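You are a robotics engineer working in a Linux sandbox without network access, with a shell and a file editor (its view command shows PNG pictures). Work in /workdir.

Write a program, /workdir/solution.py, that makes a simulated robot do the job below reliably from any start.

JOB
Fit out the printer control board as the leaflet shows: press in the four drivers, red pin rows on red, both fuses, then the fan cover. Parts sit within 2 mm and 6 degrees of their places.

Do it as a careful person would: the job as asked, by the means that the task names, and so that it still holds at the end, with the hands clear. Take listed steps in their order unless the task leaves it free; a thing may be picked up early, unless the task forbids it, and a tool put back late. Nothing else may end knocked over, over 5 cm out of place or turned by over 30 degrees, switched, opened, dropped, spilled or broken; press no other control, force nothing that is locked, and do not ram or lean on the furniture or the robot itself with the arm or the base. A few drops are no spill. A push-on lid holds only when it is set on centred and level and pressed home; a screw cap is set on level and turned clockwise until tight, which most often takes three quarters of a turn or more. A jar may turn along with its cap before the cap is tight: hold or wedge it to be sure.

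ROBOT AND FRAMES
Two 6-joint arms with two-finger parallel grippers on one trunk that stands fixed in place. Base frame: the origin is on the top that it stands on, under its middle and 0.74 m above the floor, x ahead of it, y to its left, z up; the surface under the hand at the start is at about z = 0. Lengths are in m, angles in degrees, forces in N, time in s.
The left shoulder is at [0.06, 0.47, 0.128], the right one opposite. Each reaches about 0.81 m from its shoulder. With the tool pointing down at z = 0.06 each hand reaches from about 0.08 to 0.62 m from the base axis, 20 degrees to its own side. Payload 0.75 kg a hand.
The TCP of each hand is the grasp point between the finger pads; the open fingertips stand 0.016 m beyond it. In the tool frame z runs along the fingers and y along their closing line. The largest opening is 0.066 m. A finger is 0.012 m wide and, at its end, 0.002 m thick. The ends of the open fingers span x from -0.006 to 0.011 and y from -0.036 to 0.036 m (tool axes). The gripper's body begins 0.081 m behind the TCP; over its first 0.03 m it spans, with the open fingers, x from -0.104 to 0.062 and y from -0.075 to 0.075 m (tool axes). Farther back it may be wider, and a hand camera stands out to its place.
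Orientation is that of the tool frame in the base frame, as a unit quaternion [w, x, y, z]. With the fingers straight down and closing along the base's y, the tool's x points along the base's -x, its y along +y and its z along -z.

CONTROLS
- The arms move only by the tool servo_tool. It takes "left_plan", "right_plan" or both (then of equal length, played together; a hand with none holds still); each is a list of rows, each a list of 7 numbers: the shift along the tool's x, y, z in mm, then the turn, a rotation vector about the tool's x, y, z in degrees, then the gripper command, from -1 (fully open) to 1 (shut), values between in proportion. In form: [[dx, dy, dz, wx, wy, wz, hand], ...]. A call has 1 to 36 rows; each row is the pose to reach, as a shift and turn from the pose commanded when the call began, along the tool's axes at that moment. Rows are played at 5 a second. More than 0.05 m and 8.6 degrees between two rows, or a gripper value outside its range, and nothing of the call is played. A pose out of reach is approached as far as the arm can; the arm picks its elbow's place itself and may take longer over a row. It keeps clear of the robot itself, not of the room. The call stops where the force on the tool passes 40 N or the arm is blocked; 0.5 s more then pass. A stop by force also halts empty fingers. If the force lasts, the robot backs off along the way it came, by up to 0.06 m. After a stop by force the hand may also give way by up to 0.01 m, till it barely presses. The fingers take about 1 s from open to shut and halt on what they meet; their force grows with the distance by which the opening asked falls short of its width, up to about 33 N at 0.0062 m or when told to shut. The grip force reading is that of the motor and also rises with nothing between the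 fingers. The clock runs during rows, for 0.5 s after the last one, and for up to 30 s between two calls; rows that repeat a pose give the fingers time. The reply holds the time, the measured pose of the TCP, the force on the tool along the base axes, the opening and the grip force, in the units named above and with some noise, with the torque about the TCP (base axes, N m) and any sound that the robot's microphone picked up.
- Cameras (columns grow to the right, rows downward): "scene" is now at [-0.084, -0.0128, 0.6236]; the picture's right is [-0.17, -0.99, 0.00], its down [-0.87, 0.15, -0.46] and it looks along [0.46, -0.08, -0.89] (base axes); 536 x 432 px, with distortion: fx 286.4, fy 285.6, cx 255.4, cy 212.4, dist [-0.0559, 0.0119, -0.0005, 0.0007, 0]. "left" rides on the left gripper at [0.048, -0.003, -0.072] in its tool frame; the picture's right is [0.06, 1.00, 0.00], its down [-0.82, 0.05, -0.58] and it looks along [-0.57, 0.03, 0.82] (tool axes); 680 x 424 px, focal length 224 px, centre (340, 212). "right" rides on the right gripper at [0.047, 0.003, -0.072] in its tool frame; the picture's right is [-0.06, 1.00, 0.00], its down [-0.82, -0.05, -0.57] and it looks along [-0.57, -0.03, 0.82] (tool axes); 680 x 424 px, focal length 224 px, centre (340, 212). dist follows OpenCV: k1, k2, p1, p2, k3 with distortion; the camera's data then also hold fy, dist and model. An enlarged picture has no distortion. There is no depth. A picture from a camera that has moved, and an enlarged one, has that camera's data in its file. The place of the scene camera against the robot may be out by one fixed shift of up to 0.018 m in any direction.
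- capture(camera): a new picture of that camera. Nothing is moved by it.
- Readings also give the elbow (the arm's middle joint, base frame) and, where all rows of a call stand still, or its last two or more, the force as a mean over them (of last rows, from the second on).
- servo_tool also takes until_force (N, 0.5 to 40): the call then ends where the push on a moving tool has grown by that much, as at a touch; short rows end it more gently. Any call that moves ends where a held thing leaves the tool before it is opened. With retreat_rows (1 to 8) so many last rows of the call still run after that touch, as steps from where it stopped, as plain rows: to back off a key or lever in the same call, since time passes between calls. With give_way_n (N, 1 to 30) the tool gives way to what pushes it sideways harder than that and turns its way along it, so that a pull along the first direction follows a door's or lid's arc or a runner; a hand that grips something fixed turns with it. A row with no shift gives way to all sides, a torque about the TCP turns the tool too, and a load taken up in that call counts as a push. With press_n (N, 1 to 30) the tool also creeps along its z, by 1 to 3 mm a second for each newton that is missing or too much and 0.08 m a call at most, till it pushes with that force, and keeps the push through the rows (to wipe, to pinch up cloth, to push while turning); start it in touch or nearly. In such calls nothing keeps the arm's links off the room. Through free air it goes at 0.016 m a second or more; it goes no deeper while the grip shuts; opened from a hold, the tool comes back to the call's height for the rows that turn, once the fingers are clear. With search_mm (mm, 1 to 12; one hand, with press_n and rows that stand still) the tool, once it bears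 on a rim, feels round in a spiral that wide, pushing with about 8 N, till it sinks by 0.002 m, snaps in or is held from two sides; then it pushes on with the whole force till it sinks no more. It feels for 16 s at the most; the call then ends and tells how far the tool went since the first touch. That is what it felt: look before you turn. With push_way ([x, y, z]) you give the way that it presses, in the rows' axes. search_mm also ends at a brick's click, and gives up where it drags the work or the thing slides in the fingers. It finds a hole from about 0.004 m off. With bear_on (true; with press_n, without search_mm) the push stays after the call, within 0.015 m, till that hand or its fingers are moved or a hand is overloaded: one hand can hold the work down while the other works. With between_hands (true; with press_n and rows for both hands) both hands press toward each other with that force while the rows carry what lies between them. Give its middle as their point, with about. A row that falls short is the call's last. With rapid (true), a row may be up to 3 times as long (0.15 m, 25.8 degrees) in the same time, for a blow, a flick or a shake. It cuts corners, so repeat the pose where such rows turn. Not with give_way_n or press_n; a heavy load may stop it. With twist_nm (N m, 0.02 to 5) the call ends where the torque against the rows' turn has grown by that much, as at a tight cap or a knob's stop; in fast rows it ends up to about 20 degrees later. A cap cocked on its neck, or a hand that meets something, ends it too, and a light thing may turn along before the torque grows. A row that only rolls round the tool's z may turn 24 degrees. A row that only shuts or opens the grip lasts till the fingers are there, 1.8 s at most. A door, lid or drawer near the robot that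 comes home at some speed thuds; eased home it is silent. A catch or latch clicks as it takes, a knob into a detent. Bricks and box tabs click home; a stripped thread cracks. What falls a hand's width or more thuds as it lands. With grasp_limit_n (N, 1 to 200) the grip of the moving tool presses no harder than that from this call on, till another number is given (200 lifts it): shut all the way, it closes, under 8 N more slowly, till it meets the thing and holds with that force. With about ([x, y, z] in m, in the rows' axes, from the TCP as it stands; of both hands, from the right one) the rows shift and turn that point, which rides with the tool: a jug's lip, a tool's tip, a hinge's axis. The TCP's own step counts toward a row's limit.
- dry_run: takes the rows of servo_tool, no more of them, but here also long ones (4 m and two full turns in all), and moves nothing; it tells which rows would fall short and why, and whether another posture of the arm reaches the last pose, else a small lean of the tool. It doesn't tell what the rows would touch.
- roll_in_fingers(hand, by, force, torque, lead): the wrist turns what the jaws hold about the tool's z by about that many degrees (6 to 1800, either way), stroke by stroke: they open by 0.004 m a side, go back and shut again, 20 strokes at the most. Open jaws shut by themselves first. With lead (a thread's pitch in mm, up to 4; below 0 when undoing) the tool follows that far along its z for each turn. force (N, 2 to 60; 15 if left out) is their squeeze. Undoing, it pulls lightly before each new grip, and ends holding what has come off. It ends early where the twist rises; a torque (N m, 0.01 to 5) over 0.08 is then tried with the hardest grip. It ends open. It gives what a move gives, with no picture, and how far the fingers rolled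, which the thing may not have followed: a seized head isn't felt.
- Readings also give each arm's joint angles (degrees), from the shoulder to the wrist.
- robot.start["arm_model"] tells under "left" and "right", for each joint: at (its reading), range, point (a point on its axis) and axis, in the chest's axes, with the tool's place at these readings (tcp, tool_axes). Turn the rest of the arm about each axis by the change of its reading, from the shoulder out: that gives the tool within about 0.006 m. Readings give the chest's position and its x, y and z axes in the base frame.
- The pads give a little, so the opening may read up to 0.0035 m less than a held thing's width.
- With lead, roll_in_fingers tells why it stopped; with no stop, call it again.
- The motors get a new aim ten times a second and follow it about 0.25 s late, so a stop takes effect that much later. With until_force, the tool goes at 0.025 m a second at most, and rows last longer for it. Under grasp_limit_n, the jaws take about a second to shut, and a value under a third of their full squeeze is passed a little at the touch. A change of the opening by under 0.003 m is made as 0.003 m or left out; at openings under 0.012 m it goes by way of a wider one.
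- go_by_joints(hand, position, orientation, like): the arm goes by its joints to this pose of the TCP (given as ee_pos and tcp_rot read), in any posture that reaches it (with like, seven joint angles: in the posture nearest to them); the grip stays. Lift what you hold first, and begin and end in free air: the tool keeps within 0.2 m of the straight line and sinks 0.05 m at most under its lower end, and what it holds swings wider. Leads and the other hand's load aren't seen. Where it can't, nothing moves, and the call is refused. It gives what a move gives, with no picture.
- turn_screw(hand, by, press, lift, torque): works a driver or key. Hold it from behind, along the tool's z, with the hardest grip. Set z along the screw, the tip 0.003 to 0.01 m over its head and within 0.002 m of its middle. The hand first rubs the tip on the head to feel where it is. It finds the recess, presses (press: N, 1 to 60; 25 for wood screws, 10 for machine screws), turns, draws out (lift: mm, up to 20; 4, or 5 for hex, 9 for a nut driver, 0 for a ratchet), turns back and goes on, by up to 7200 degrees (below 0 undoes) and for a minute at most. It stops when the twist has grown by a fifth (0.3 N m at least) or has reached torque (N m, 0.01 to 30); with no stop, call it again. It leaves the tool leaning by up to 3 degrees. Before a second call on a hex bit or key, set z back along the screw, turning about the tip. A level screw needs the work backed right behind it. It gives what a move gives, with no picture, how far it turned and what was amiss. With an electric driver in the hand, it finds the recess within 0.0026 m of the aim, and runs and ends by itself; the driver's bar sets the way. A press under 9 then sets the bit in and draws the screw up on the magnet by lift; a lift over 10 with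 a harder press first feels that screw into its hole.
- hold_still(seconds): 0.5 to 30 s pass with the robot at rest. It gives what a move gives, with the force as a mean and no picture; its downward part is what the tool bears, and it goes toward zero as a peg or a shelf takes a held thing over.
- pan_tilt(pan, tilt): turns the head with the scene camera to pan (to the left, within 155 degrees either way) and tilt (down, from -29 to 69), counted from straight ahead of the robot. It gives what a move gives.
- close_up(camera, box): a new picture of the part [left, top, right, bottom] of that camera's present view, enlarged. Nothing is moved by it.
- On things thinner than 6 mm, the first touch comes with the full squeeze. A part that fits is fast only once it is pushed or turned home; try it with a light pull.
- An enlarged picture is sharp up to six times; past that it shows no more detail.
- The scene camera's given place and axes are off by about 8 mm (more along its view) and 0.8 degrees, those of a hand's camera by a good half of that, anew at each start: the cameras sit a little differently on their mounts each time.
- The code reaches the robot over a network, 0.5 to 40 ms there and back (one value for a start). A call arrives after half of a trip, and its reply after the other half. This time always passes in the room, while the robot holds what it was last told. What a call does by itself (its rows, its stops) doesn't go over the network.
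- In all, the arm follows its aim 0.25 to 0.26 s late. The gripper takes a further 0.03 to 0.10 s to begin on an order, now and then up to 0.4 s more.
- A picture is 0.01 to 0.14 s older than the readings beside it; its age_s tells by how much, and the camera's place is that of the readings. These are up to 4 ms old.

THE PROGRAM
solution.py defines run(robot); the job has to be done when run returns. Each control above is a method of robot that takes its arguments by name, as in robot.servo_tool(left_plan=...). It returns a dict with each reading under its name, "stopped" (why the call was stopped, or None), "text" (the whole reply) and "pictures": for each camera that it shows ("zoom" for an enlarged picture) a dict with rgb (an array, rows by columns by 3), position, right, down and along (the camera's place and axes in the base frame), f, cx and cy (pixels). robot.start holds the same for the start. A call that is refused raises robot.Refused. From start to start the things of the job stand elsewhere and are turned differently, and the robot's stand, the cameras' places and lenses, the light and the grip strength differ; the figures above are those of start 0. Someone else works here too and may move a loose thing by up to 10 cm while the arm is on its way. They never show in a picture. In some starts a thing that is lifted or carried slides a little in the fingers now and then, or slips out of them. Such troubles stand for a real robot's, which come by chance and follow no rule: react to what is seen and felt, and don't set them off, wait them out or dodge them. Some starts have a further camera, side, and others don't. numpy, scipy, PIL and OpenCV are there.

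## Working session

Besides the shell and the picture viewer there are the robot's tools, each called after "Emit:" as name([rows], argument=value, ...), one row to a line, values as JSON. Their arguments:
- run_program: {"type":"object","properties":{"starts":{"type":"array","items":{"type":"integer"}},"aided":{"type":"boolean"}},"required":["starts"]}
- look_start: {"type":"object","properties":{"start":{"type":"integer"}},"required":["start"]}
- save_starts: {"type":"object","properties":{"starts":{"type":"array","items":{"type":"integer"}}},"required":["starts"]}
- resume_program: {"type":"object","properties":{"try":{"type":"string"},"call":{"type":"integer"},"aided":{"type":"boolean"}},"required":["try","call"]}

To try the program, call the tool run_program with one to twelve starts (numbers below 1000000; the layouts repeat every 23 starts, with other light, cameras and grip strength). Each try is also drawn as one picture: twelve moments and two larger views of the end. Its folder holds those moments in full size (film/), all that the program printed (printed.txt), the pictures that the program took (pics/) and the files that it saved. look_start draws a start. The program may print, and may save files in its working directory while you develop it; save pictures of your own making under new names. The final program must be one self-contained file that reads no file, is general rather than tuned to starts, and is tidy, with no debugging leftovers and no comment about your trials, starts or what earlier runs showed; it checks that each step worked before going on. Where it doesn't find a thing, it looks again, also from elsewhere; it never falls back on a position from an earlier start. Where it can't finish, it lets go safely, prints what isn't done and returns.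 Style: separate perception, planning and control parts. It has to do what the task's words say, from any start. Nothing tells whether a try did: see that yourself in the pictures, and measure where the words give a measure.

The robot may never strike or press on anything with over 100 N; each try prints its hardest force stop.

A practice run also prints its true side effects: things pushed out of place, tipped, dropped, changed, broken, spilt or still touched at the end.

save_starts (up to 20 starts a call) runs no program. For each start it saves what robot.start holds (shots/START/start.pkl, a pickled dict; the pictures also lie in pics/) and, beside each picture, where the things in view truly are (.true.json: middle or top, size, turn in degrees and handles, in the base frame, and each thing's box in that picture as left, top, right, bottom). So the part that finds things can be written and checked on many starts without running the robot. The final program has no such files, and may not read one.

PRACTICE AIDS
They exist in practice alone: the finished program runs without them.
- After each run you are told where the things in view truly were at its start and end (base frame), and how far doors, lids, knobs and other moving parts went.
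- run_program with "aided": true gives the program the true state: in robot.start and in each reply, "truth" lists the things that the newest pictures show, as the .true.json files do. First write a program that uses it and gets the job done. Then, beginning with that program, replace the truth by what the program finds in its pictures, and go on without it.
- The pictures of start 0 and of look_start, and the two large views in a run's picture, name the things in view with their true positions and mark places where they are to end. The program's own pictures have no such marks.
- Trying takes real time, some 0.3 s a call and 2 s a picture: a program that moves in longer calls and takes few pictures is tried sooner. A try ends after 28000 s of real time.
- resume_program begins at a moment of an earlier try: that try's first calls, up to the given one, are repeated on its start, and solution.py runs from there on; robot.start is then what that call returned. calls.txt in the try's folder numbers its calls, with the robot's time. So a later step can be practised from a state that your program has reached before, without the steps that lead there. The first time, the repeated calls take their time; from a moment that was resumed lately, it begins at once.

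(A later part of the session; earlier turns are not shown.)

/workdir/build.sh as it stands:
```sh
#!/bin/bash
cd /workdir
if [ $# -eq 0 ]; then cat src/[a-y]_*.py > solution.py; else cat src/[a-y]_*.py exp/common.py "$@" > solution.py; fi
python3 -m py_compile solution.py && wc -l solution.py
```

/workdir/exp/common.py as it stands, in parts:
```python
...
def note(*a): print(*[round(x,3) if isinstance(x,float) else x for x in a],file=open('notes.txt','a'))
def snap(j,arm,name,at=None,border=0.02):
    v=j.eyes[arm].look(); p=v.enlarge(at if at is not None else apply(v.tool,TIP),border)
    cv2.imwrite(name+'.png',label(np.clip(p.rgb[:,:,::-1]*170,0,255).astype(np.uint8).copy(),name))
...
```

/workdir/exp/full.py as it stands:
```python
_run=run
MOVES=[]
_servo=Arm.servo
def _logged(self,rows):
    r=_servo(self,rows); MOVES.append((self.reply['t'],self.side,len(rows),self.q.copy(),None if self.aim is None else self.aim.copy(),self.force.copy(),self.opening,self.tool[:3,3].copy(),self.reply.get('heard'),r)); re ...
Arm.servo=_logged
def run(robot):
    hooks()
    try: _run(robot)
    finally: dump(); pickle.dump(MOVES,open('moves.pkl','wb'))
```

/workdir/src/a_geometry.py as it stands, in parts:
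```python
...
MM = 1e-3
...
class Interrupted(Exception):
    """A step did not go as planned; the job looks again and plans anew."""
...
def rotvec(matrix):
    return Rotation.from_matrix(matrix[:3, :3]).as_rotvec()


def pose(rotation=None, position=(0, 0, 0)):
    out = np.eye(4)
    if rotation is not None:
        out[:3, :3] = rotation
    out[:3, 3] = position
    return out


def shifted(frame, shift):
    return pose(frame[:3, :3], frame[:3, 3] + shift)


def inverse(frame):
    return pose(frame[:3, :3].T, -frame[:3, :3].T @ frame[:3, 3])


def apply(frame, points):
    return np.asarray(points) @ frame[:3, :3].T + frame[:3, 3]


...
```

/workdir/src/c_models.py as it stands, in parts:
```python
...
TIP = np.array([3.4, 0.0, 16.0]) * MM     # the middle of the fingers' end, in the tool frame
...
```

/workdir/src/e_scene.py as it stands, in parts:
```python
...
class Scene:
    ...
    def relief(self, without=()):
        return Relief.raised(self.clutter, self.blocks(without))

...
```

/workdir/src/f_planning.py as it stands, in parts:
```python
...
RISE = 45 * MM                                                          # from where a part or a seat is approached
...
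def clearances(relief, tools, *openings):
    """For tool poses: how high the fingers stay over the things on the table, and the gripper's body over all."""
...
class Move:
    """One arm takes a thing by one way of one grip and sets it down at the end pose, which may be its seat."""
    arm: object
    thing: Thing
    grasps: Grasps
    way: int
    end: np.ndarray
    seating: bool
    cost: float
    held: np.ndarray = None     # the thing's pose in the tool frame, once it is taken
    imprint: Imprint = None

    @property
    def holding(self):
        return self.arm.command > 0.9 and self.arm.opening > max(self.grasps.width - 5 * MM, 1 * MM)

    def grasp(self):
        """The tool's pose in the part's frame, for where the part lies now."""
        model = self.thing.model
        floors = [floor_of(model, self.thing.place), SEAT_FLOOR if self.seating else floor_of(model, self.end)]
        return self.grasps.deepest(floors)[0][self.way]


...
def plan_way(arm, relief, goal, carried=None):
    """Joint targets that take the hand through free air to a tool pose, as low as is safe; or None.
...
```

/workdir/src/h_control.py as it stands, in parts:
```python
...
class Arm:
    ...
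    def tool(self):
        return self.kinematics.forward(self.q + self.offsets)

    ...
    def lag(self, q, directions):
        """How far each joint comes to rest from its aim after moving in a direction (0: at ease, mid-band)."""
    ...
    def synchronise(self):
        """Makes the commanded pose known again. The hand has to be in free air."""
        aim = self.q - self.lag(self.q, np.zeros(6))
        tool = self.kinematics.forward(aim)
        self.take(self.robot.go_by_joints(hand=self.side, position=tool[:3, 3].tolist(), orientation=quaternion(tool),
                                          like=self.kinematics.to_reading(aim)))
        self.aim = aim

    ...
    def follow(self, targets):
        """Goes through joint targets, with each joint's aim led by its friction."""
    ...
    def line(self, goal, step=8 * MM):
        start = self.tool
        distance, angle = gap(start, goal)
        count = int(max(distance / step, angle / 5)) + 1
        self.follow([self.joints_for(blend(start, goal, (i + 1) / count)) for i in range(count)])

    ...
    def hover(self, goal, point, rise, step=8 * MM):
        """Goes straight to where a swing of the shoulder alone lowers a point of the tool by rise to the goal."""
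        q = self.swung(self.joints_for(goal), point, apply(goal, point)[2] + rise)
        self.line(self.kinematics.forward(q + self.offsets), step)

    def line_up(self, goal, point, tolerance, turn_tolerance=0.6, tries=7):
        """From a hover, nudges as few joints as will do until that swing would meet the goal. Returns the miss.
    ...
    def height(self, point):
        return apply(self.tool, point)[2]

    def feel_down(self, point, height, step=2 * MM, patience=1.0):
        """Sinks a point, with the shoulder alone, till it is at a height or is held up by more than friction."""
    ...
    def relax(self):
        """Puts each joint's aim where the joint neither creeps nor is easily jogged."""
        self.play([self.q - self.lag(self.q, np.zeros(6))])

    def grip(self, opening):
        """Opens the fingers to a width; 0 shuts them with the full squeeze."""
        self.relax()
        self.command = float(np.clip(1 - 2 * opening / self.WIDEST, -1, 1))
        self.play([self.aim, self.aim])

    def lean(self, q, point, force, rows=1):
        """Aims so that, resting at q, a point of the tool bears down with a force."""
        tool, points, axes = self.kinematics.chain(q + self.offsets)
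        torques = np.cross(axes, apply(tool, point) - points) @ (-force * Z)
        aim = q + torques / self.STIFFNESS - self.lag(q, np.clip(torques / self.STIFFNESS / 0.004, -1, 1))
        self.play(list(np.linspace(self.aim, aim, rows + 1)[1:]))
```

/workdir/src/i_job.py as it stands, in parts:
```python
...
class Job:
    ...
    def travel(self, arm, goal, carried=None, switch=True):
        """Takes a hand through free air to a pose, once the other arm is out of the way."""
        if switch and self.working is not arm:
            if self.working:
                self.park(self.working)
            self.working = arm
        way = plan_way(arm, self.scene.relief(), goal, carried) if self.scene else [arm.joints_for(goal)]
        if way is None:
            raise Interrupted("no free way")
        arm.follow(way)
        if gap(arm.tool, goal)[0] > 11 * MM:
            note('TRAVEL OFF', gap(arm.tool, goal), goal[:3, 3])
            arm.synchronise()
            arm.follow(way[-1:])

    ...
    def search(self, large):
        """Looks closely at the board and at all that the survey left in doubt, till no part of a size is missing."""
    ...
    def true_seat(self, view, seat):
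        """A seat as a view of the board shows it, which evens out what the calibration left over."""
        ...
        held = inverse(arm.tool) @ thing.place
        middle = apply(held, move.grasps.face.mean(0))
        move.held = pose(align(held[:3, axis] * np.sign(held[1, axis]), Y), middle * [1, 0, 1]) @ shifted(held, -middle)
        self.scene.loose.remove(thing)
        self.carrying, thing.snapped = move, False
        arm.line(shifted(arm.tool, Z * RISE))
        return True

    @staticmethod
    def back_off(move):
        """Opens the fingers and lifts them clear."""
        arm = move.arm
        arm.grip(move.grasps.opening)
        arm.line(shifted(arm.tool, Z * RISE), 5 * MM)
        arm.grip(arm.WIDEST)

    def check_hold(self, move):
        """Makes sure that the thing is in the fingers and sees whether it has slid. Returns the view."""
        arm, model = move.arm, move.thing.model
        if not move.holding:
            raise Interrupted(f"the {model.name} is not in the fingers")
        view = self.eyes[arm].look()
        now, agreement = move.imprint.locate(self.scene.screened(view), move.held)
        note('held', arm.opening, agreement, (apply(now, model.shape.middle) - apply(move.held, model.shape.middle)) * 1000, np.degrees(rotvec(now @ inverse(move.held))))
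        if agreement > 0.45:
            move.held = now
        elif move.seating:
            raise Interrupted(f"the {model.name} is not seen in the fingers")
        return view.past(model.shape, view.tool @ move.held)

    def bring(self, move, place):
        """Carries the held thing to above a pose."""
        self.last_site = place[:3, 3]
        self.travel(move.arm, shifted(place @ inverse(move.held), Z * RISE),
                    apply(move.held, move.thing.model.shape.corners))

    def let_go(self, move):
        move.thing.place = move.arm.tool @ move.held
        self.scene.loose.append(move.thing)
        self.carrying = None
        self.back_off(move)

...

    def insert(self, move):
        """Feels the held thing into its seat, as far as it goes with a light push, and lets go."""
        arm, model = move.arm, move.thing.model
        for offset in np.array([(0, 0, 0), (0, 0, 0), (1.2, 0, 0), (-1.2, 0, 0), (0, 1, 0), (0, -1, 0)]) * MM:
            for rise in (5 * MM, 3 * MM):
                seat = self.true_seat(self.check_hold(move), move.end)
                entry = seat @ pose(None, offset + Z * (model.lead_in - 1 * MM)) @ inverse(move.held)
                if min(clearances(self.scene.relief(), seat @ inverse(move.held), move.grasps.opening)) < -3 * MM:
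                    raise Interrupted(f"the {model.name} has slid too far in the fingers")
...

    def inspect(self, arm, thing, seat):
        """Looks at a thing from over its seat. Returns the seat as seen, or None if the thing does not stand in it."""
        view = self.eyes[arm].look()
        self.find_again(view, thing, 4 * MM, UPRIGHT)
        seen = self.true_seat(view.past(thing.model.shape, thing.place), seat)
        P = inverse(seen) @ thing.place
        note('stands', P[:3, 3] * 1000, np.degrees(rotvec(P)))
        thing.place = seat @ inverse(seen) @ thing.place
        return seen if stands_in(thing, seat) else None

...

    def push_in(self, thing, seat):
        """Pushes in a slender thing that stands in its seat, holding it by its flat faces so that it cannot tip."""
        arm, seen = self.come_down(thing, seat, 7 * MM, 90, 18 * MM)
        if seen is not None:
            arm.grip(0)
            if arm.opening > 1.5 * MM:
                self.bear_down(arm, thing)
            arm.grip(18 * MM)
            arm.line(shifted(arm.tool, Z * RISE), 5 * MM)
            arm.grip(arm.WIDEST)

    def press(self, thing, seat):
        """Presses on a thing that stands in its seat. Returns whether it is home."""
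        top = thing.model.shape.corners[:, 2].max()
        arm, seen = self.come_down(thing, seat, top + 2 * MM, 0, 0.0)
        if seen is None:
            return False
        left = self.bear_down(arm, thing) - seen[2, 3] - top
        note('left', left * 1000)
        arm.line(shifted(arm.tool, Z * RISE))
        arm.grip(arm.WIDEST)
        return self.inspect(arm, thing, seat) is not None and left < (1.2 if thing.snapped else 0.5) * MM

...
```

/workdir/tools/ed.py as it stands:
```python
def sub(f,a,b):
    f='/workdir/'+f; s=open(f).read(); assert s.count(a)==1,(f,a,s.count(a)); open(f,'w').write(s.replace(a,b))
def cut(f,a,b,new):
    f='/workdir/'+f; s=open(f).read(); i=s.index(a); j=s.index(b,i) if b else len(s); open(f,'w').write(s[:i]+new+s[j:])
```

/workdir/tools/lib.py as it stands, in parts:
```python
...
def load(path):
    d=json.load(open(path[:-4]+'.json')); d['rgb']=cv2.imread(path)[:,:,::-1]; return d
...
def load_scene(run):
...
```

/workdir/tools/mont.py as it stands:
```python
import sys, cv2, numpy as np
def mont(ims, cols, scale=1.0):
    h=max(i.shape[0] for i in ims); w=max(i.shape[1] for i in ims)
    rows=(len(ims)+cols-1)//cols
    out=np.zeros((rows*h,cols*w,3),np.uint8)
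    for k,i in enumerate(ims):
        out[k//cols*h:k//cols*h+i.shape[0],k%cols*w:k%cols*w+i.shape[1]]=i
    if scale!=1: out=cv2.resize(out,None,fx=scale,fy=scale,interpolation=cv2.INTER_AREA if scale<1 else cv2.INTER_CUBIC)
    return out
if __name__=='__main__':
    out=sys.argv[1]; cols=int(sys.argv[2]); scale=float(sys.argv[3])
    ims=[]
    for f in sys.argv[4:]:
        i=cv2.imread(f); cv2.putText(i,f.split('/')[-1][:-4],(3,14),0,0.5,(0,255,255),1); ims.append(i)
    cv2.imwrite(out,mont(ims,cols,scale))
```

Emit:
resume_program(try="runs/044_start37", call=1016)

```text
start 37: the program ran to its end; ended at 2644 s after 1235 calls; force stops 7, the hardest at 41 N; side effects: none; picture: runs/046_start37/film.png
truly, at the start (base frame, m): white motor driver middle [0.279, -0.215, 0.008], turned 95.0 degrees; white motor driver middle [0.425, -0.19, 0.008], turned 66.0 degrees; purple motor driver middle [0.326, 0.165, 0.008], turned 35.0 degrees; green motor driver middle [0.42, -0.073, 0.008], turned -56.0 degrees; red blade fuse middle [0.183, -0.073, 0.002], turned 162.0 degrees; blue blade fuse middle [0.431, 0.092, 0.002], turned -48.0 degrees; fan cover middle [0.128, 0.133, 0.024], turned -65.0 degrees; yellow air duct middle [0.364, 0.281, 0.011], turned -90.0 degrees; green air duct middle [0.42, 0.291, 0.011], turned -90.0 degrees; fuse holder middle [0.235, -0.148, 0.006], turned -90.0 degrees; fan shroud middle [0.39, 0.36, 0.023], turned -90.0 degrees; carriage front plate middle [0.27, 0.375, 0.014], turned -90.0 degrees; control board leaflet middle [0.608, -0.034, 0.133], turned -88.0 degrees; hot end middle [0.403, 0.425, 0.011], turned -90.0 degrees; hot end clamp middle [0.425, 0.49, 0.013], turned -90.0 degrees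; wheel spacer middle [0.217, 0.499, 0.005], turned 90.0 degrees
truly, at the end (base frame, m): red blade fuse middle [0.276, 0.065, 0.022], turned 90.0 degrees; blue blade fuse middle [0.276, 0.025, 0.021], turned 90.0 degrees; fan cover middle [0.328, 0.02, 0.034], turned -90.0 degrees; carriage front plate middle [0.27, 0.375, 0.014], turned -90.0 degrees; wheel spacer middle [0.217, 0.499, 0.005], turned 90.0 degrees; fan shroud middle [0.39, 0.36, 0.023], turned -90.0 degrees; hot end middle [0.403, 0.425, 0.011], turned -90.0 degrees; wheel spacer middle [0.217, 0.543, 0.005], turned 90.0 degrees; carriage back plate middle [0.31, 0.565, 0.027], turned -90.0 degrees; yellow air duct middle [0.364, 0.281, 0.011], turned -90.0 degrees; hot end clamp middle [0.425, 0.49, 0.013], turned -90.0 degrees; wheel spacer middle [0.217, 0.587, 0.005], turned 90.0 degrees; green air duct middle [0.42, 0.291, 0.011], turned -90.0 degrees; hot end fan middle [0.425, 0.565, 0.005], turned -90.0 degrees; wheel spacer middle [0.217, 0.631, 0.005], turned 90.0 degrees; fan guard middle [0.425, 0.637, 0.004], turned -90.0 degrees
Looking again: the left arm stopped: stopped in row 1 (left hand): the force on the tool passed its limit at 40 N (the readings are from after the stop); the commanded pose is now the measured one
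Looking again: the left arm stopped: stopped in row 1 (left hand): the force on the tool passed its limit at 40 N (the readings are from after the stop); the commanded pose is now the measured one
Looking again: the left arm stopped: stopped in row 1 (left hand): the force on the tool passed its limit at 40 N (the readings are from after the stop); the commanded pose is now the measured one
Looking again: the left arm stopped: stopped in row 1 (left hand): the force on the tool passed its limit at 40 N (the readings are from after the stop); the commanded pose is now the measured one
Looking again: the left arm stopped: stopped in row 1 (left hand): the force on the tool passed its limit at 41 N (the readings are from after the stop); the commanded pose is now the measured one
Looking again: the left arm stopped: stopped in row 1 (left hand): the force on the tool passed its limit at 40 N (the readings are from after the stop); the commanded pose is now the measured one
Looking again: the left arm stopped: stopped in row 1 (left hand): the force on the tool passed its limit at 40 N (the readings are from after the stop); the commanded pose is now the measured one
Looking again: the fan cover is not where it was
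Looking again: the right arm stopped: out of reach
Looking again: the left arm stopped: stopped in row 6 (left hand): the held thing left the tool; the commanded pose is now the measured one
All parts are pressed home.
```

```bash
cd /workdir; grep -v '^board\|^again\|^pick\|^doubt' runs/046_start37/notes.txt | cut -c1-200 | head -110
```

```text
survey [] faC(128,193,29.0;-100,180) whD(337,68,25.0;-0,0) whD(337,36,25.0;-0,1) puD(337,4,24.9;-0,0) grD(337,-27,24.8;-1,0) reF(285,65,22.9;-1,2) blF(285,26,23.5;-0,1)
stands [-0.11  0.17  0.32] [0.1  0.04 0.3 ]
TROUBLE 1352.7 the left arm stopped: stopped in row 1 (left hand): the force on the tool passed its limit at 40 N (the readings are from after the stop); the commanded pose is now the measured one
survey [] faC(128,193,29.0;-100,180) whD(337,68,25.1;-0,0) whD(337,36,24.9;-0,1) puD(337,4,24.9;-0,0) grD(337,-27,24.8;-1,0) reF(286,65,22.5;-0,2) blF(285,26,23.6;-0,1)
stands [0.32 0.05 0.77] [ 0.06 -0.13 -0.15]
TROUBLE 1435.5 the left arm stopped: stopped in row 1 (left hand): the force on the tool passed its limit at 40 N (the readings are from after the stop); the commanded pose is now the measured one
survey [] faC(128,193,29.0;-100,180) whD(338,68,25.1;-0,0) whD(337,36,24.9;-0,1) puD(337,4,24.9;-0,0) grD(337,-28,24.8;-1,0) reF(286,65,22.5;-0,2) blF(285,25,23.6;-0,1)
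stands [-0.04  0.08  0.52] [0.03 0.04 0.18]
TROUBLE 1523.4 the left arm stopped: stopped in row 1 (left hand): the force on the tool passed its limit at 40 N (the readings are from after the stop); the commanded pose is now the measured one
survey [] faC(128,193,29.0;80,180) whD(337,68,25.1;-0,0) whD(337,36,25.1;-0,1) puD(337,4,24.9;-1,0) grD(337,-27,24.8;-1,0) reF(286,66,22.5;-1,2) blF(285,26,23.5;-0,1)
stands [-0.01  0.13  0.46] [0.05 0.06 0.2 ]
press [336.02  69.24  34.67] [-0.09 -0.08 -0.09 -0.1  -0.1  -0.09 -0.01 -0.08] 28 False 0.0 [ 0.01  0.39 -0.08]
left -0.037
stands [-0.12  0.13  0.57] [ 0.1  -0.15  0.21]
DONE white driver 1613.3
stands [-0.14  0.04  0.75] [0.18 0.08 0.42]
TROUBLE 1635.6 the left arm stopped: stopped in row 1 (left hand): the force on the tool passed its limit at 40 N (the readings are from after the stop); the commanded pose is now the measured one
survey [] faC(128,193,29.0;-101,180) whD(337,36,25.0;-0,1) puD(337,4,25.0;-0,0) grD(337,-27,24.7;-1,0) reF(286,66,22.4;-0,2) blF(285,25,23.6;-0,0)
stands [ 0.23 -0.01  0.55] [-0.07 -0.18  0.08]
TROUBLE 1718.0 the left arm stopped: stopped in row 1 (left hand): the force on the tool passed its limit at 41 N (the readings are from after the stop); the commanded pose is now the measured one
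TRAVEL OFF (0.011821680233227206, 2.4271659989381615) [ 0.4  -0.27  0.19]
survey [] faC(128,193,29.0;-100,180) whD(337,36,24.8;0,1) puD(337,4,24.8;-1,1) grD(337,-27,24.7;-1,0) reF(285,66,22.7;-0,2) blF(285,26,23.4;-0,1)
stands [-0.18  0.09  0.79] [0.25 0.06 0.36]
TROUBLE 1808.4 the left arm stopped: stopped in row 1 (left hand): the force on the tool passed its limit at 40 N (the readings are from after the stop); the commanded pose is now the measured one
survey [] faC(128,193,29.0;80,180) whD(337,36,24.9;-0,1) puD(337,4,24.8;-1,0) grD(337,-28,24.7;-1,0) reF(285,65,22.9;-0,2) blF(285,26,23.4;-0,1)
stands [-0.17  0.19  0.74] [0.26 0.03 0.39]
TROUBLE 1897.7 the left arm stopped: stopped in row 1 (left hand): the force on the tool passed its limit at 40 N (the readings are from after the stop); the commanded pose is now the measured one
survey [] faC(128,193,29.0;-100,180) whD(337,36,25.0;-0,1) puD(337,4,25.0;-0,0) grD(337,-28,24.7;-1,0) reF(285,65,22.9;-0,2) blF(285,26,23.5;-0,1)
stands [0.29 0.17 0.65] [ 0.15 -0.09 -0.1 ]
press [336.22  36.64  34.86] [-0.07 -0.06 -0.05 -0.05 -0.12 -0.03 -0.14] 25 False 0.0 [-0.24  0.2  -0.14]
left -0.018
stands [0.28 0.03 0.54] [-0.06 -0.06 -0.03]
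DONE white driver 1986.1
stands [0.3  0.07 0.87] [-0.02  0.17 -0.07]
press [340.1    7.94  35.33] [-0.    0.02 -0.07 -0.05  0.05  0.05  0.05  0.03  0.03] 31 False 0.0 [0.27 0.39 0.03]
left 0.259
stands [ 0.13 -0.24  0.12] [-1.08 -0.01  0.55]
DONE purple driver 2030.3
stands [-0.03  0.03  0.35] [-0.2   0.03 -0.64]
press [336.78 -21.78  35.57] [-0.35 -3.3  -4.69 -5.   -5.2  -5.69 -6.93 -7.08 -7.1 ] 31 False 0.0 [-1.36  2.13 -7.1 ]
left -6.703
stands [-0.01 -0.09  0.33] [-0.35  0.16 -0.59]
DONE green driver 2062.3
stands [-0.02 -0.35  1.28] [ 3.42 -1.02  0.22]
press [284.26  65.77  23.8 ] [ 0.   -0.09 -0.17 -0.16 -0.26 -0.37 -0.47 -0.37 -1.55] 31 False 0.004 [-0.    0.5  -1.55]
stands [0.5  0.22 1.15] [ 0.87 -2.98 -0.46]
press [284.38  64.99  31.18] [-0.67 -0.87 -0.88 -0.88 -0.97 -1.17 -1.17 -1.37 -1.48] 31 False 0.0 [-0.07 -0.17 -1.48]
left -1.345
stands [0.5  0.14 0.86] [ 0.66  0.02 -0.27]
DONE red fuse 2131.3
stands [-0.03 -0.28  1.27] [ 0.99 -0.79 -0.74]
stands [ 0.13 -0.16  0.04] [-0.73  0.12  0.3 ]
press [285.04  31.47  30.94] [-0.08 -0.18 -0.18 -0.26 -0.34 -0.45 -0.62 -0.71 -0.71] 31 False 0.0 [ 0.3   0.44 -0.71]
left -0.838
stands [ 0.31  0.11 -0.4 ] [-3.06  1.93 -0.93]
DONE blue fuse 2192.9
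faC(128,193,29.0;-100,180) left grip2 tilt -44->46 to faC(150,-50,24.0;140,90) cost 5.18
take 0.855 [0.56 0.85 0.84] [ 1.1  -0.05  0.  ] [-0.04  0.42 -0.46]
cover 295.947 289.755 [-0.16 -0.67  0.28] 2215.1
held 0.012 0.959 [ 0.84 -0.05 -0.15] [ 0.02 -0.02  0.66]
held 0.012 0.806 [0.41 0.02 2.12] [-0.31  2.7   0.01]
down [-1.19 -1.06 -1.13]
faC(149,-51,24.0;92,90) right grip0 tilt -50->40 to SEAT cost 1.98
take 0.87 [0.39 0.87 0.84] [-1.63  1.7  -0.34] [ 0.01 -0.69 -0.27]
cover 86.711 81.156 [-1.27  2.07 -1.51] 2266.7
held 0.04 0.823 [ 0.48  0.37 -0.28] [-0.75  0.67 -1.54]
held 0.04 0.762 [-0.24  0.13  0.11] [-0.37 -0.33 -0.25]
held 0.04 0.763 [-0.14 -0.11  0.02] [-0.18 -0.25 -0.  ]
insert [0. 0. 0.] 3.322 [ 1.39 -8.92 12.12] [  7.89 -10.42   7.89] [ 13.61 -11.51   4.76] [ 17.1  -11.95   4.38] None
TROUBLE 2317.4 the fan cover is not where it was
survey [] faC(331,35,29.0;1,0)
faC(331,35,29.0;1,0) right grip0 tilt -16->-16 to faC(250,-300,29.0;160,0) cost 2.36
take 0.91 [0.91 0.91 0.91] [ 0.19 -0.19  0.18] [ 0.12 -0.01 -0.02]
cover 84.455 0.0 [ 2.81 10.18  9.18] 2381.5
PICK STALLED 84.455 0.0
TROUBLE 2389.8 the right arm stopped: out of reach
survey [] faC(332,35,29.0;-179,0)
faC(332,35,29.0;-179,0) left grip0 tilt 36->36 to faC(150,240,29.0;0,0) cost 2.74
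take 0.779 [0.78 0.78 0.78] [-0.5  -0.45  0.14] [-0.    0.03 -0.04]
cover 85.369 83.782 [-0.52  0.78  0.2 ] 2444.4
held 0.039 0.823 [ 0.46 -0.11  0.1 ] [0.03 0.11 0.25]
TROUBLE 2454.0 the left arm stopped: stopped in row 6 (left hand): the held thing left the tool; the commanded pose is now the measured one
survey [] faC(334,47,39.8;156,8)
faC(334,47,39.8;156,8) left grip0 tilt 49->56 to faC(150,90,29.0;20,0) cost 3.76
take 0.805 [0.8  0.8  0.81] [-0.31 -0.45  0.63] [ 0.09  0.2  -0.15]
cover 112.14 123.019 [-0.55 -0.58  0.1 ] 2515.3
held 0.039 0.894 [ 1.77  0.14 -0.42] [ 0.02 -0.07  0.27]
held 0.039 0.849 [ 0.08 -0.11 -0.06] [-0.03  0.11  0.02]
down [ 1.45 -0.47 -0.53]
faC(151,90,29.0;20,0) right grip1 tilt 20->20 to SEAT cost 2.34
take 0.92 [0.9  0.91 0.92] [-0.32  0.21 -0.8 ] [-0.02  0.15 -0.09]
cover 52.661 52.07 [ 0.37  0.03 -3.48] 2567.2
held 0.047 0.894 [ 0.25  0.03 -0.19] [ 0.01 -0.11  0.43]
held 0.047 0.78 [ 0.05  0.05 -0.1 ] [ 0.02 -0.01  0.  ]
held 0.047 0.787 [-0.02 -0.02  0.03] [-0.05 -0.02 -0.02]
insert [0. 0. 0.] 0.265 [ 0.32 -0.8   2.02] None
stands [-0.1   0.24  0.86] [-0.09  0.57 -0.01]
press [336.95  21.44  62.72] [-0.19 -0.24 -0.34 -0.37 -0.85 -0.95] 22 True 0.0 [-0.24 -0.19 -0.95]
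left 0.151
stands [-0.22 -0.02 -0.12] [-0.1   0.53 -0.04]
DONE fan cover 2632.4
```

```bash
cd /workdir; cat > dev/sync.py <<'E'
exec(open('/workdir/tools/lib.py').read())
sc,arms=load_scene('044_start37@1192'); A={a.side:a for a in arms}
for r in sys.argv[1:]:
  for d in sorted(glob.glob(f'runs/{r}*')):
    M=pickle.load(open(d+'/moves.pkl','rb')); out=[]
    for side in ('right','left'):
        m=[x for x in M if x[1]==side]; E=[]
        for a,b in zip(m,m[1:]):
            if a[2]>=6 and b[4] is not None and not a[9] and a[7][2]>0.06:
                q=a[3]; mid=A[side].lag(q,np.zeros(6)); half=mid-A[side].lag(q,np.ones(6))
                E.append((a[0],*np.degrees(np.abs(q-b[4]-mid)-half)))
        E=np.array(E); x=E[:,1:].max(1)
        out.append(f'{side[0]} n{len(E)} med {np.median(x):.2f} 90% {np.percentile(x,90):.2f} max {x.max():.2f}@{E[x.argmax(),0]:.0f} j{E[x.argmax(),1:].argmax()}')
        if len(sys.argv)==2 and side=='right': print(' '.join(f'{t:.0f}:{v:.1f}' for t,v in zip(E[:,0],x)))
    print(d[5:],' | '.join(out))
E
python3 dev/sync.py 046; python3 dev/sync.py 042 043 044; python3 - <<'E'
import glob,re,collections
S=collections.defaultdict(list)
for d in sorted(glob.glob('/workdir/runs/04[0-4]*')):
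    try: L=open(d+'/notes.txt').read().splitlines()
    except: continue
    cur=[]
    for l in L:
        if l.startswith('press'):
            m=re.search(r'\] (\d+) (True|False) ([\d.]+)',l); cur.append(m.group(1)+('' if m.group(2)=='True' else 'F'))
        if l.startswith('DONE'): S[l.split()[2]].append('+'.join(cur)); cur=[]
for k,v in S.items(): print(k,collections.Counter(v).most_common())
E
```

```text
1168:0.7 1171:0.1 1176:0.4 1180:0.1 1186:0.3 1189:0.1 1192:-0.1 1195:0.5 1200:0.3 1268:0.4 1270:0.1 1272:0.4 1276:0.1 1278:0.2 1281:0.4 1286:0.3 1387:0.4 1389:0.2 1392:0.2 1396:0.2 1398:0.4 1400:0.1 1406:0.5 1470:0.6 1472:0.6 1474:0.3 1478:0.3 1480:0.4 1483:0.5 1489:0.4 1558:1.2 1560:1.1 1563:0.9 1567:0.5 1569:1.0 1571:1.0 1576:0.8 1671:1.4 1674:1.1 1676:0.9 1680:0.7 1682:1.0 1684:1.0 1688:1.6 1754:1.7 1756:1.7 1758:2.0 1762:0.0 1766:0.4 1769:0.5 1774:0.5 1845:0.6 1847:0.4 1849:0.7 1854:0.4 1856:1.0 1858:0.8 1865:0.7 1934:0.9 1936:1.1 1939:1.0 1943:0.3 1945:1.3 1947:1.4 1955:1.3 2000:1.4 2028:2.0 2037:2.2 2059:1.3 2067:1.1 2143:0.8 2161:2.9 2167:1.4 2190:1.7 2204:1.2 2254:0.6 2271:0.7 2277:1.3 2281:1.5 2304:1.1 2311:1.3 2346:0.7 2349:0.8 2351:1.1 2355:0.4 2357:1.4 2360:1.4 2370:1.7 2375:3.0 2386:10.6 2397:0.2 2400:0.2 2402:0.1 2406:0.1 2408:0.2 2410:0.2 2414:0.1 2483:0.9 2485:0.3 2487:0.2 2491:0.5 2493:0.6 2496:0.8 2503:0.9 2558:0.4 2562:0.0 2572:0.5 2575:0.0 2578:0.4 2598:0.8 2604:0.6
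046_start37 r n111 med 0.65 90% 1.51 max 10.60@2386 j2 | l n123 med 0.20 90% 0.49 max 1.62@2317 j2
042_start1 r n90 med 0.14 90% 0.47 max 0.85@712 j2 | l n23 med 0.22 90% 0.46 max 0.75@58 j5
042_start11 r n126 med 0.32 90% 0.74 max 1.32@1800 j5 | l n80 med 0.19 90% 0.44 max 1.03@1078 j2
042_start13 r n109 med 0.21 90% 0.50 max 0.86@230 j2 | l n65 med 0.21 90% 0.62 max 0.81@57 j5
042_start18 r n79 med 0.20 90% 0.44 max 0.66@748 j2 | l n33 med 0.17 90% 0.37 max 0.83@10 j0
042_start5 r n75 med 0.17 90% 0.42 max 0.66@428 j2 | l n51 med 0.25 90% 0.55 max 1.10@51 j2
043_start11 r n103 med 0.25 90% 0.58 max 0.79@163 j5 | l n60 med 0.23 90% 0.63 max 1.38@902 j2
043_start14 r n170 med 0.28 90% 0.67 max 1.62@2139 j2 | l n81 med 0.17 90% 0.45 max 1.35@1545 j2
043_start15 r n42 med 0.19 90% 0.39 max 0.89@124 j2 | l n1 med 0.05 90% 0.05 max 0.05@10 j5
043_start16 r n63 med 0.25 90% 0.60 max 0.98@833 j5 | l n59 med 0.25 90% 0.54 max 1.83@908 j2
043_start17 r n73 med 0.20 90% 0.49 max 0.76@42 j5 | l n34 med 0.22 90% 0.47 max 0.75@50 j2
044_start37 r n103 med 0.22 90% 0.57 max 0.80@1291 j0 | l n93 med 0.21 90% 0.60 max 1.24@1233 j2
044_start38 r n58 med 0.26 90% 0.55 max 0.79@148 j3 | l n55 med 0.17 90% 0.45 max 0.70@58 j5
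044_start42 r n81 med 0.22 90% 0.44 max 1.03@216 j2 | l n33 med 0.19 90% 0.74 max 1.11@51 j2
044_start43 r n80 med 0.19 90% 0.53 max 0.90@1161 j2 | l n56 med 0.23 90% 0.69 max 1.10@354 j2
044_start44 r n90 med 0.15 90% 0.58 max 1.29@990 j5 | l n43 med 0.15 90% 0.42 max 0.73@351 j2
044_start45 r n71 med 0.20 90% 0.47 max 0.88@503 j2 | l n33 med 0.20 90% 0.41 max 0.62@232 j2
X [('16', 4)]
Y [('16', 3), ('19', 1)]
Z [('16', 3)]
E [('16', 2)]
A [('19+16', 3)]
cover [('22', 8), ('19', 4), ('25', 2)]
driver [('16', 55), ('19', 5)]
fuse [('19+16', 14), ('16+16', 8), ('22+16', 5), ('19+19+16', 1), ('28F+16', 1)]
```

```bash
cd /workdir; cat > dev/force.py <<'E'
import pickle,sys,glob,numpy as np
for r in sys.argv[1:]:
  for d in sorted(glob.glob(f'runs/{r}*')):
    M=pickle.load(open(d+'/moves.pkl','rb')); F=np.array([np.linalg.norm(m[5]) for m in M])
    i=0; 
    while i<len(M):
        if F[i]>27:
            j=i
            while j+1<len(M) and F[j+1]>27: j+=1
            print(d[5:],M[i][1][0],f'{M[i][0]:.0f}',' '.join(f"{F[k]:.0f}{'s' if M[k][8] else ''}{'!' if M[k][9] else ''}" for k in range(max(i-4,0),j+1)),np.round(M[j][5])); i=j
        i+=1
E
python3 dev/force.py 046 044 | cut -c1-120
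```

```text
046_start37 l 1348 16 16 20 25 31 32 30 [ 1. -2. 30.]
046_start37 l 1430 20 19 24 25 31 31 33 31 [ 3. -5. 31.]
046_start37 l 1520 22 23 21 26 34 35 [  6. -10.  33.]
046_start37 l 1605 13 22 20 26 28 35 33 36 [ 3. -8. 35.]
046_start37 l 1630 9 19 22 19 27 28 28 30 [ 1. -3. 30.]
046_start37 l 1713 16 14 14 26 31 27 [ 3. -4. 27.]
046_start37 l 1715 26 31 27 26 34 [ 6. -8. 32.]
046_start37 l 1803 11 22 24 24 31 31 31 30 [ 2. -2. 30.]
046_start37 l 1893 15 16 22 24 27 [ 4. -8. 26.]
046_start37 l 1979 20 21 21 24 31 29 35 [  8. -12.  32.]
046_start37 r 2021 18 20 16 25 28 [ 3.  7. 27.]
046_start37 r 2022 16 25 28 25 28 30 32 35 [-1. -2. 35.]
046_start37 r 2056 18 23 26 22 28 [ 2.  8. 26.]
046_start37 l 2087 19 22 23 27 28 29 32 36 [  9. -15.  31.]
046_start37 l 2123 21 19 21 21 32 33 33 34 [ 5. -4. 33.]
046_start37 r 2185 17 18 21 21 28 30 29 32 [ 2.  2. 32.]
044_start42 r 610 12 14 17 24s 30 [ 6.  8. 28.]
044_start42 l 682 17 17 19 26 28 33 37 [  7. -16.  33.]
044_start42 r 941 13 20 17 21 28s [ 4. 10. 26.]
044_start44 r 1198 14 21 23 23s 31 [ 6. 10. 29.]
044_start45 r 924 17 23 20 25s 35 [ 9. 16. 30.]
```

```bash
cd /workdir; cat > /tmp/e.py <<'E'
exec(open('/workdir/tools/ed.py').read())
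f='src/i_job.py'
sub(f,'''            self.working = arm
''','''            self.working, arm.aim = arm, None      # a stop of either arm resets what both are commanded
''')
cut(f,'    def insert(self, move):','    def inspect(','''    def aim_at_seat(self, move, offset):
        """Lines the held thing up just over its seat. Returns the seat as seen, or None if the arm does not get there."""
        arm, model = move.arm, move.thing.model
        for tolerance in (0.8 * MM, 0.3 * MM):
            seat = self.true_seat(self.check_hold(move), move.end)
            if min(clearances(self.scene.relief(), seat @ inverse(move.held), move.grasps.opening)) < -3 * MM:
                raise Interrupted(f"the {model.name} has slid too far in the fingers")
            entry = seat @ pose(None, offset + Z * (model.lead_in - 1 * MM)) @ inverse(move.held)
            if arm.height(move.foot) > seat[2, 3] + 8 * MM:
                arm.hover(entry, move.foot, 4.5 * MM, 5 * MM)
            miss = arm.line_up(entry, move.foot, tolerance)
        note('miss', offset * 1000, miss * 1000)
        return seat if miss < 1.2 * MM else None

    def feel_in(self, move, seat):
        """Lowers the held thing into its seat, as far as it goes with a light push. Returns whether it is in."""
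        arm, model = move.arm, move.thing.model

        def standing():
            """How far the thing is beside its seat, and above it."""
            foot = apply(inverse(seat) @ arm.tool, move.foot)
            return np.linalg.norm(foot[:2]), foot[2] + model.lead_in

        arm.feel_down(move.foot, seat[2, 3] - model.lead_in + model.catch - 1 * MM, 1.5 * MM, 1.2)
        rep = lambda: apply(inverse(seat) @ arm.tool, move.foot) * 1000 + Z * model.lead_in * 1000
        steps = [rep()]
        for force in (3, 5) if model.slender else (3, 5, 7):
            beside, above = standing()
            if beside < 3.5 * MM and above > model.catch:
                arm.lean(arm.q, move.foot, force)
                steps.append(rep())
        note('insert', np.zeros(3), *steps, arm.reply.get('heard'))
        if model.slender and standing()[1] < 4.7 * MM:
            self.check_hold(move)
            note('after', rep(), np.degrees(rotvec(inverse(seat) @ arm.tool @ move.held)))
        beside, above = standing()
        return beside < 3.5 * MM and above < 4.7 * MM

    def insert(self, move):
        """Tries the held thing at its seat and just beside it, and lets go once it is in."""
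        arm, thing = move.arm, move.thing
        for offset in np.array([(0, 0, 0), (0, 0, 0), (1.2, 0, 0), (-1.2, 0, 0), (0, 1, 0), (0, -1, 0)]) * MM:
            seat, snaps = self.aim_at_seat(move, offset), arm.snaps
            if seat is not None and self.feel_in(move, seat):
                thing.snapped = arm.snaps > snaps
                self.let_go(move)
                thing.place = shifted(move.end, Z * (0 if thing.snapped else 2 * MM))
                return
            snap(self, arm, f'in{arm.reply["t"]:.0f}')
            arm.relax()
            arm.line(shifted(arm.tool, Z * 30 * MM), 5 * MM)
            if seat is None:
                arm.synchronise()
        raise Interrupted(f"the {thing.model.name} does not go in")

''')
cut(f,'    @staticmethod\n    def bear_down','    def push_in','''    @staticmethod
    def bear_down(arm, thing, hardest):
        """Pushes harder and harder till the thing has snapped home and had a firm push. Returns how low the tips got."""
        q, snaps, lowest = arm.q, arm.snaps, arm.height(TIP)
        steps = [apply(arm.tool, TIP)]
        for force in range(7, hardest + 1, 3):
            had_snapped, overloaded = thing.snapped, False
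            try:
                arm.lean(q, TIP, force)
            except Interrupted:
                overloaded = True
            steps.append(apply(arm.tool, TIP))
            thing.snapped, lowest = had_snapped or arm.snaps > snaps, min(lowest, arm.height(TIP))
            if overloaded: note('PRESS STOP', force)
            if overloaded:
                return lowest
            if had_snapped and force > 15 or np.linalg.norm(arm.force) > hardest + 6:
                break
        note('press', steps[0] * 1000, (np.array(steps)[1:, 2] - steps[0][2]) * 1000, force, thing.snapped, arm.opening, (steps[-1] - steps[0]) * 1000)
        arm.lean(q, TIP, 0, 3)
        return lowest

''')
sub(f,"                self.bear_down(arm, thing)\n","                self.bear_down(arm, thing, 22)\n")
sub(f,"self.bear_down(arm, thing) - seen","self.bear_down(arm, thing, 28) - seen")
f='src/f_planning.py'
sub(f,'''    def grasp(self):
''','''    @property
    def foot(self):
        """The point of the held thing that meets the seat first, in the tool frame."""
        return apply(self.held, -self.thing.model.lead_in * Z)

    def grasp(self):
''')
E
python3 /tmp/e.py; ./build.sh exp/full.py; cat tools/brief.py; cat tools/drops.py
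```

```text
2253 solution.py
import sys,glob,re
for run in sys.argv[1:]:
    for d in sorted(glob.glob(f'/workdir/runs/{run}*')):
        try: L=open(d+'/notes.txt').read().splitlines()
        except: print(d,'no notes'); continue
        picks=sum(l.startswith('pick miss') for l in L); ins=[l for l in L if l.startswith('insert')]
        done=[l for l in L if l.startswith('DONE')]
        print('==',d.split('/')[-1],'picks',picks,'inserts',len(ins),'presses',sum(l.startswith('press') for l in L),'done',len(done),done[-1].split()[-1] if done else '', 'doubts',sum(l.startswith('doubt') for l in L))
        for i,l in enumerate(L):
            if l.startswith('TROUBLE') or l.startswith('PICK'):
                j=max([k for k in range(i) if ' cost ' in L[k] or L[k].startswith('DONE')] or [0])
                print('  ',i+1,l.replace('; the commanded pose is now the measured one','')[:130],'|',L[j][:90],'|',L[i-1][:12])
            elif l.startswith('survey [\''): print('  ',i+1,l[:l.index(']')+1])
import sys,glob,re
for d in sorted(glob.glob(f'/workdir/runs/{sys.argv[1]}*')):
    L=open(d+'/notes.txt').read().splitlines(); print('==',d.split('/')[-1])
    for i,l in enumerate(L):
        if l.startswith('DROPPED'):
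            out=[]
            for k in range(i+2,len(L)):
                m=L[k]
                if m.startswith('DROPPED') or m.startswith('DONE'): break
                if ' cost ' in m:
                    w=m.split(); out.append((w[0] if len(out)<1 or 'SEAT' not in m else '')+w[1][0]+w[2][-1]+('S' if 'SEAT' in m else '')+':'+w[-1][:-1])
                elif m.startswith('PICK'): out.append('STALL')
                elif m.startswith('TROUBLE'): out.append('T['+' '.join(m.split()[-3:])+']')
            print(i+1,' '.join(out)[:330])
```

```bash
cd /workdir; cat > exp/drop2.py <<'E'
_bring=Job.bring
DROPPED={}
TIMES={'white driver':2,'purple driver':1,'green driver':1,'red fuse':2,'blue fuse':2,'fan cover':2}
_rng=np.random.default_rng(int(time.time()*1000)%100000)
def _drop(self,move,place):
    name=move.thing.model.name
    if DROPPED.get(name,0)<TIMES[name] and place is move.end and (move.seating or _rng.random()<0.4):
        DROPPED[name]=DROPPED.get(name,0)+1
        arm=move.arm
        way=plan_way(arm,self.scene.relief(),shifted(place@inverse(move.held),Z*RISE),apply(move.held,move.thing.model.shape.corners))
        qs=[arm.q]+way; dense=np.vstack([np.linspace(a,b,int(np.abs(b-a).max()/0.03)+2) for a,b in zip(qs,qs[1:])])
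        k=_rng.integers(1,len(dense))
        arm.follow(list(dense[:k:4])+[dense[k]])
        self.last_site=place[:3,3]
        note('DROPPED',name,apply(arm.tool@move.held,move.thing.model.shape.middle)*1000)
        arm.grip(arm.WIDEST); arm.grip(0)
        raise Interrupted('test drop')
    return _bring(self,move,place)
Job.bring=_drop
E
./build.sh exp/full.py exp/drop2.py
```

```text
2272 solution.py
```

Emit:
run_program(starts=[46,50,54,58])

```text
start 46: the program ran to its end; ended at 2188 s after 1757 calls; force stops 0; side effects: none; picture: runs/047_start46/film.png
truly, at the start (base frame, m): white motor driver middle [0.406, -0.221, 0.008], turned -156.0 degrees; white motor driver middle [0.138, -0.162, 0.008], turned -119.0 degrees; purple motor driver middle [0.329, -0.172, 0.008], turned 161.0 degrees; green motor driver middle [0.407, -0.117, 0.008], turned -51.0 degrees; red blade fuse middle [0.395, -0.185, 0.002], turned -135.0 degrees; blue blade fuse middle [0.292, 0.098, 0.002], turned -90.0 degrees; fan cover middle [0.246, 0.178, 0.024], turned 178.0 degrees; yellow air duct middle [0.364, 0.231, 0.011], turned -90.0 degrees; green air duct middle [0.42, 0.241, 0.011], turned -90.0 degrees; control board leaflet middle [0.598, -0.006, 0.133], turned -86.0 degrees; fuse holder middle [0.235, -0.198, 0.006], turned -90.0 degrees; fan shroud middle [0.39, 0.31, 0.023], turned -90.0 degrees; carriage front plate middle [0.27, 0.325, 0.014], turned -90.0 degrees; hot end middle [0.403, 0.375, 0.011], turned -90.0 degrees; hot end clamp middle [0.425, 0.44, 0.013], turned -90.0 degrees
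truly, at the end (base frame, m): white motor driver middle [0.328, 0.018, 0.025], turned -89.0 degrees; white motor driver middle [0.328, -0.014, 0.025], turned -90.0 degrees; purple motor driver middle [0.328, -0.046, 0.025], turned -88.0 degrees; green motor driver middle [0.328, -0.078, 0.025], turned -90.0 degrees; red blade fuse middle [0.276, 0.015, 0.022], turned -90.0 degrees; blue blade fuse middle [0.276, -0.025, 0.023], turned 90.0 degrees; fan cover middle [0.328, -0.03, 0.034], turned 90.0 degrees; wheel spacer middle [0.217, 0.449, 0.005], turned 90.0 degrees; carriage back plate middle [0.31, 0.515, 0.027], turned -90.0 degrees; wheel spacer middle [0.217, 0.493, 0.005], turned 90.0 degrees; carriage front plate middle [0.27, 0.325, 0.014], turned -90.0 degrees; hot end middle [0.403, 0.375, 0.011], turned -90.0 degrees; wheel spacer middle [0.217, 0.537, 0.005], turned 90.0 degrees; hot end clamp middle [0.425, 0.44, 0.013], turned -90.0 degrees; fan shroud middle [0.39, 0.31, 0.023], turned -90.0 degrees; wheel spacer middle [0.217, 0.581, 0.005], turned 90.0 degrees
Looking again: test drop
Looking again: test drop
Looking again: test drop
Looking again: test drop
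Looking again: test drop
Looking again: test drop
Looking again: test drop
Looking again: test drop
Looking again: test drop
Looking again: test drop
All parts are pressed home.

start 50: the program ran to its end; ended at 1943 s after 1642 calls; force stops 1, the hardest at 45 N; side effects: none; picture: runs/047_start50/film.png
truly, at the start (base frame, m): white motor driver middle [0.187, -0.239, 0.008], turned 58.0 degrees; white motor driver middle [0.409, -0.21, 0.008], turned -5.0 degrees; purple motor driver middle [0.427, 0.119, 0.008], turned -91.0 degrees; green motor driver middle [0.226, 0.019, 0.008], turned -131.0 degrees; red blade fuse middle [0.196, -0.049, 0.002], turned 132.0 degrees; blue blade fuse middle [0.377, 0.071, 0.006], turned 4.0 degrees; fan cover middle [0.186, 0.186, 0.024], turned 75.0 degrees; yellow air duct middle [0.364, 0.281, 0.011], turned -90.0 degrees; fuse holder middle [0.235, -0.148, 0.006], turned -90.0 degrees; green air duct middle [0.42, 0.291, 0.011], turned -90.0 degrees; control board leaflet middle [0.598, 0.057, 0.133], turned -94.0 degrees; fan shroud middle [0.39, 0.36, 0.023], turned -90.0 degrees; carriage front plate middle [0.27, 0.375, 0.014], turned -90.0 degrees; hot end middle [0.403, 0.425, 0.011], turned -90.0 degrees; hot end clamp middle [0.425, 0.49, 0.013], turned -90.0 degrees
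truly, at the end (base frame, m): green motor driver middle [0.328, -0.028, 0.025], turned -90.0 degrees; red blade fuse middle [0.059, 0.019, 0.002], turned -155.0 degrees; fan cover middle [0.138, 0.209, 0.024], turned -29.0 degrees; carriage front plate middle [0.27, 0.375, 0.014], turned -90.0 degrees; fuse holder middle [0.235, -0.148, 0.006], turned -90.0 degrees; print head leaflet middle [0.618, 0.565, 0.133], turned -90.0 degrees
Looking again: test drop
Looking again: test drop
Looking again: test drop
Looking again: test drop
Looking again: test drop
Looking again: test drop
Looking again: the red fuse is not where it was
Looking again: the red fuse cannot be reached
Looking again: the red fuse cannot be reached
Looking again: the red fuse cannot be reached
Looking again: the left arm stopped: stopped in row 8 (left hand): the force on the tool passed its limit at 45 N (the readings are from after the stop) (hand on the robot's body); the commanded pose is now the measured one
Not done: 10 A fuse, 15 A fuse, fan cover

start 54: the program ran to its end; ended at 2899 s after 2738 calls; force stops 0; side effects: none; picture: runs/047_start54/film.png
truly, at the start (base frame, m): white motor driver middle [0.34, -0.32, 0.008], turned -102.0 degrees; white motor driver middle [0.136, -0.319, 0.008], turned 4.0 degrees; purple motor driver middle [0.196, -0.324, 0.008], turned 8.0 degrees; green motor driver middle [0.329, -0.229, 0.008], turned -83.0 degrees; red blade fuse middle [0.131, -0.24, 0.002], turned 20.0 degrees; blue blade fuse middle [0.173, -0.079, 0.002], turned 66.0 degrees; fan cover middle [0.248, 0.12, 0.024], turned 160.0 degrees; hot end fan middle [0.425, 0.465, 0.005], turned -90.0 degrees; hot end clamp middle [0.425, 0.39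, 0.013], turned -90.0 degrees; carriage back plate middle [0.31, 0.465, 0.027], turned -90.0 degrees; fan guard middle [0.425, 0.537, 0.004], turned -90.0 degrees; print head leaflet middle [0.619, 0.465, 0.133], turned -90.0 degrees; thumb nut middle [0.39, 0.6, 0.007], turned 90.0 degrees; hot end middle [0.403, 0.325, 0.011], turned -90.0 degrees; thumb nut middle [0.337, 0.6, 0.007], turned 90.0 degrees; carriage wheel middle [0.281, 0.6, 0.005], turned 90.0 degrees
truly, at the end (base frame, m): white motor driver middle [0.328, -0.064, 0.025], turned -90.0 degrees; white motor driver middle [0.328, -0.032, 0.025], turned -90.0 degrees; purple motor driver middle [0.328, -0.096, 0.025], turned -91.0 degrees; green motor driver middle [0.328, -0.128, 0.025], turned -90.0 degrees; red blade fuse middle [0.276, -0.035, 0.022], turned 90.0 degrees; blue blade fuse middle [0.276, -0.075, 0.022], turned -90.0 degrees; fan cover middle [0.328, -0.08, 0.034], turned -90.0 degrees; carriage back plate middle [0.31, 0.465, 0.027], turned -90.0 degrees; wheel spacer middle [0.217, 0.399, 0.005], turned 90.0 degrees; wheel spacer middle [0.217, 0.443, 0.005], turned 90.0 degrees; wheel spacer middle [0.217, 0.487, 0.005], turned 90.0 degrees; wheel spacer middle [0.217, 0.531, 0.005], turned 90.0 degrees; carriage front plate middle [0.267, 0.275, 0.014], turned -91.0 degrees; hot end clamp middle [0.425, 0.39, 0.013], turned -90.0 degrees; hot end middle [0.403, 0.325, 0.011], turned -90.0 degrees; hot end fan middle [0.425, 0.465, 0.005], turned -90.0 degrees
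Looking again: test drop
Looking again: test drop
Looking again: test drop
Looking again: test drop
Looking again: the green driver is not where it was
Looking again: test drop
Looking again: test drop
Looking again: test drop
Looking again: test drop
Looking again: test drop
Looking again: test drop
Not done: fan cover

start 58: the program ran to its end; ended at 3117 s after 2483 calls; force stops 0; side effects: none; picture: runs/047_start58/film.png
truly, at the start (base frame, m): white motor driver middle [0.316, -0.26, 0.008], turned 131.0 degrees; red blade fuse middle [0.477, -0.111, 0.002], turned -79.0 degrees; fan cover middle [0.271, 0.048, 0.029], turned 29.0 degrees; fuse holder middle [0.235, -0.198, 0.006], turned -90.0 degrees; control board leaflet middle [0.612, -0.084, 0.133], turned -90.0 degrees; carriage front plate middle [0.27, 0.325, 0.014], turned -90.0 degrees
truly, at the end (base frame, m): purple motor driver middle [0.328, -0.046, 0.025], turned -90.0 degrees; fan cover middle [0.148, 0.173, 0.029], turned -90.0 degrees; carriage back plate middle [0.31, 0.515, 0.027], turned -90.0 degrees; carriage front plate middle [0.27, 0.325, 0.014], turned -90.0 degrees; hot end middle [0.403, 0.375, 0.011], turned -90.0 degrees; hot end clamp middle [0.425, 0.44, 0.013], turned -90.0 degrees; fan shroud middle [0.39, 0.31, 0.023], turned -90.0 degrees; hot end fan middle [0.425, 0.515, 0.005], turned -90.0 degrees; yellow air duct middle [0.364, 0.231, 0.011], turned -90.0 degrees; fuse holder middle [0.235, -0.198, 0.006], turned -90.0 degrees; green air duct middle [0.42, 0.241, 0.011], turned -90.0 degrees; print head leaflet middle [0.631, 0.516, 0.133], turned -87.0 degrees
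Looking again: test drop
Looking again: test drop
Looking again: test drop
Looking again: test drop
Looking again: the green driver is not where it was
Looking again: the green driver was not found
Looking again: the green driver was not found
Looking again: the green driver was not found
Looking again: the green driver was not found
Looking again: the green driver was not found
Not done: driver E, 10 A fuse, 15 A fuse, fan cover
```

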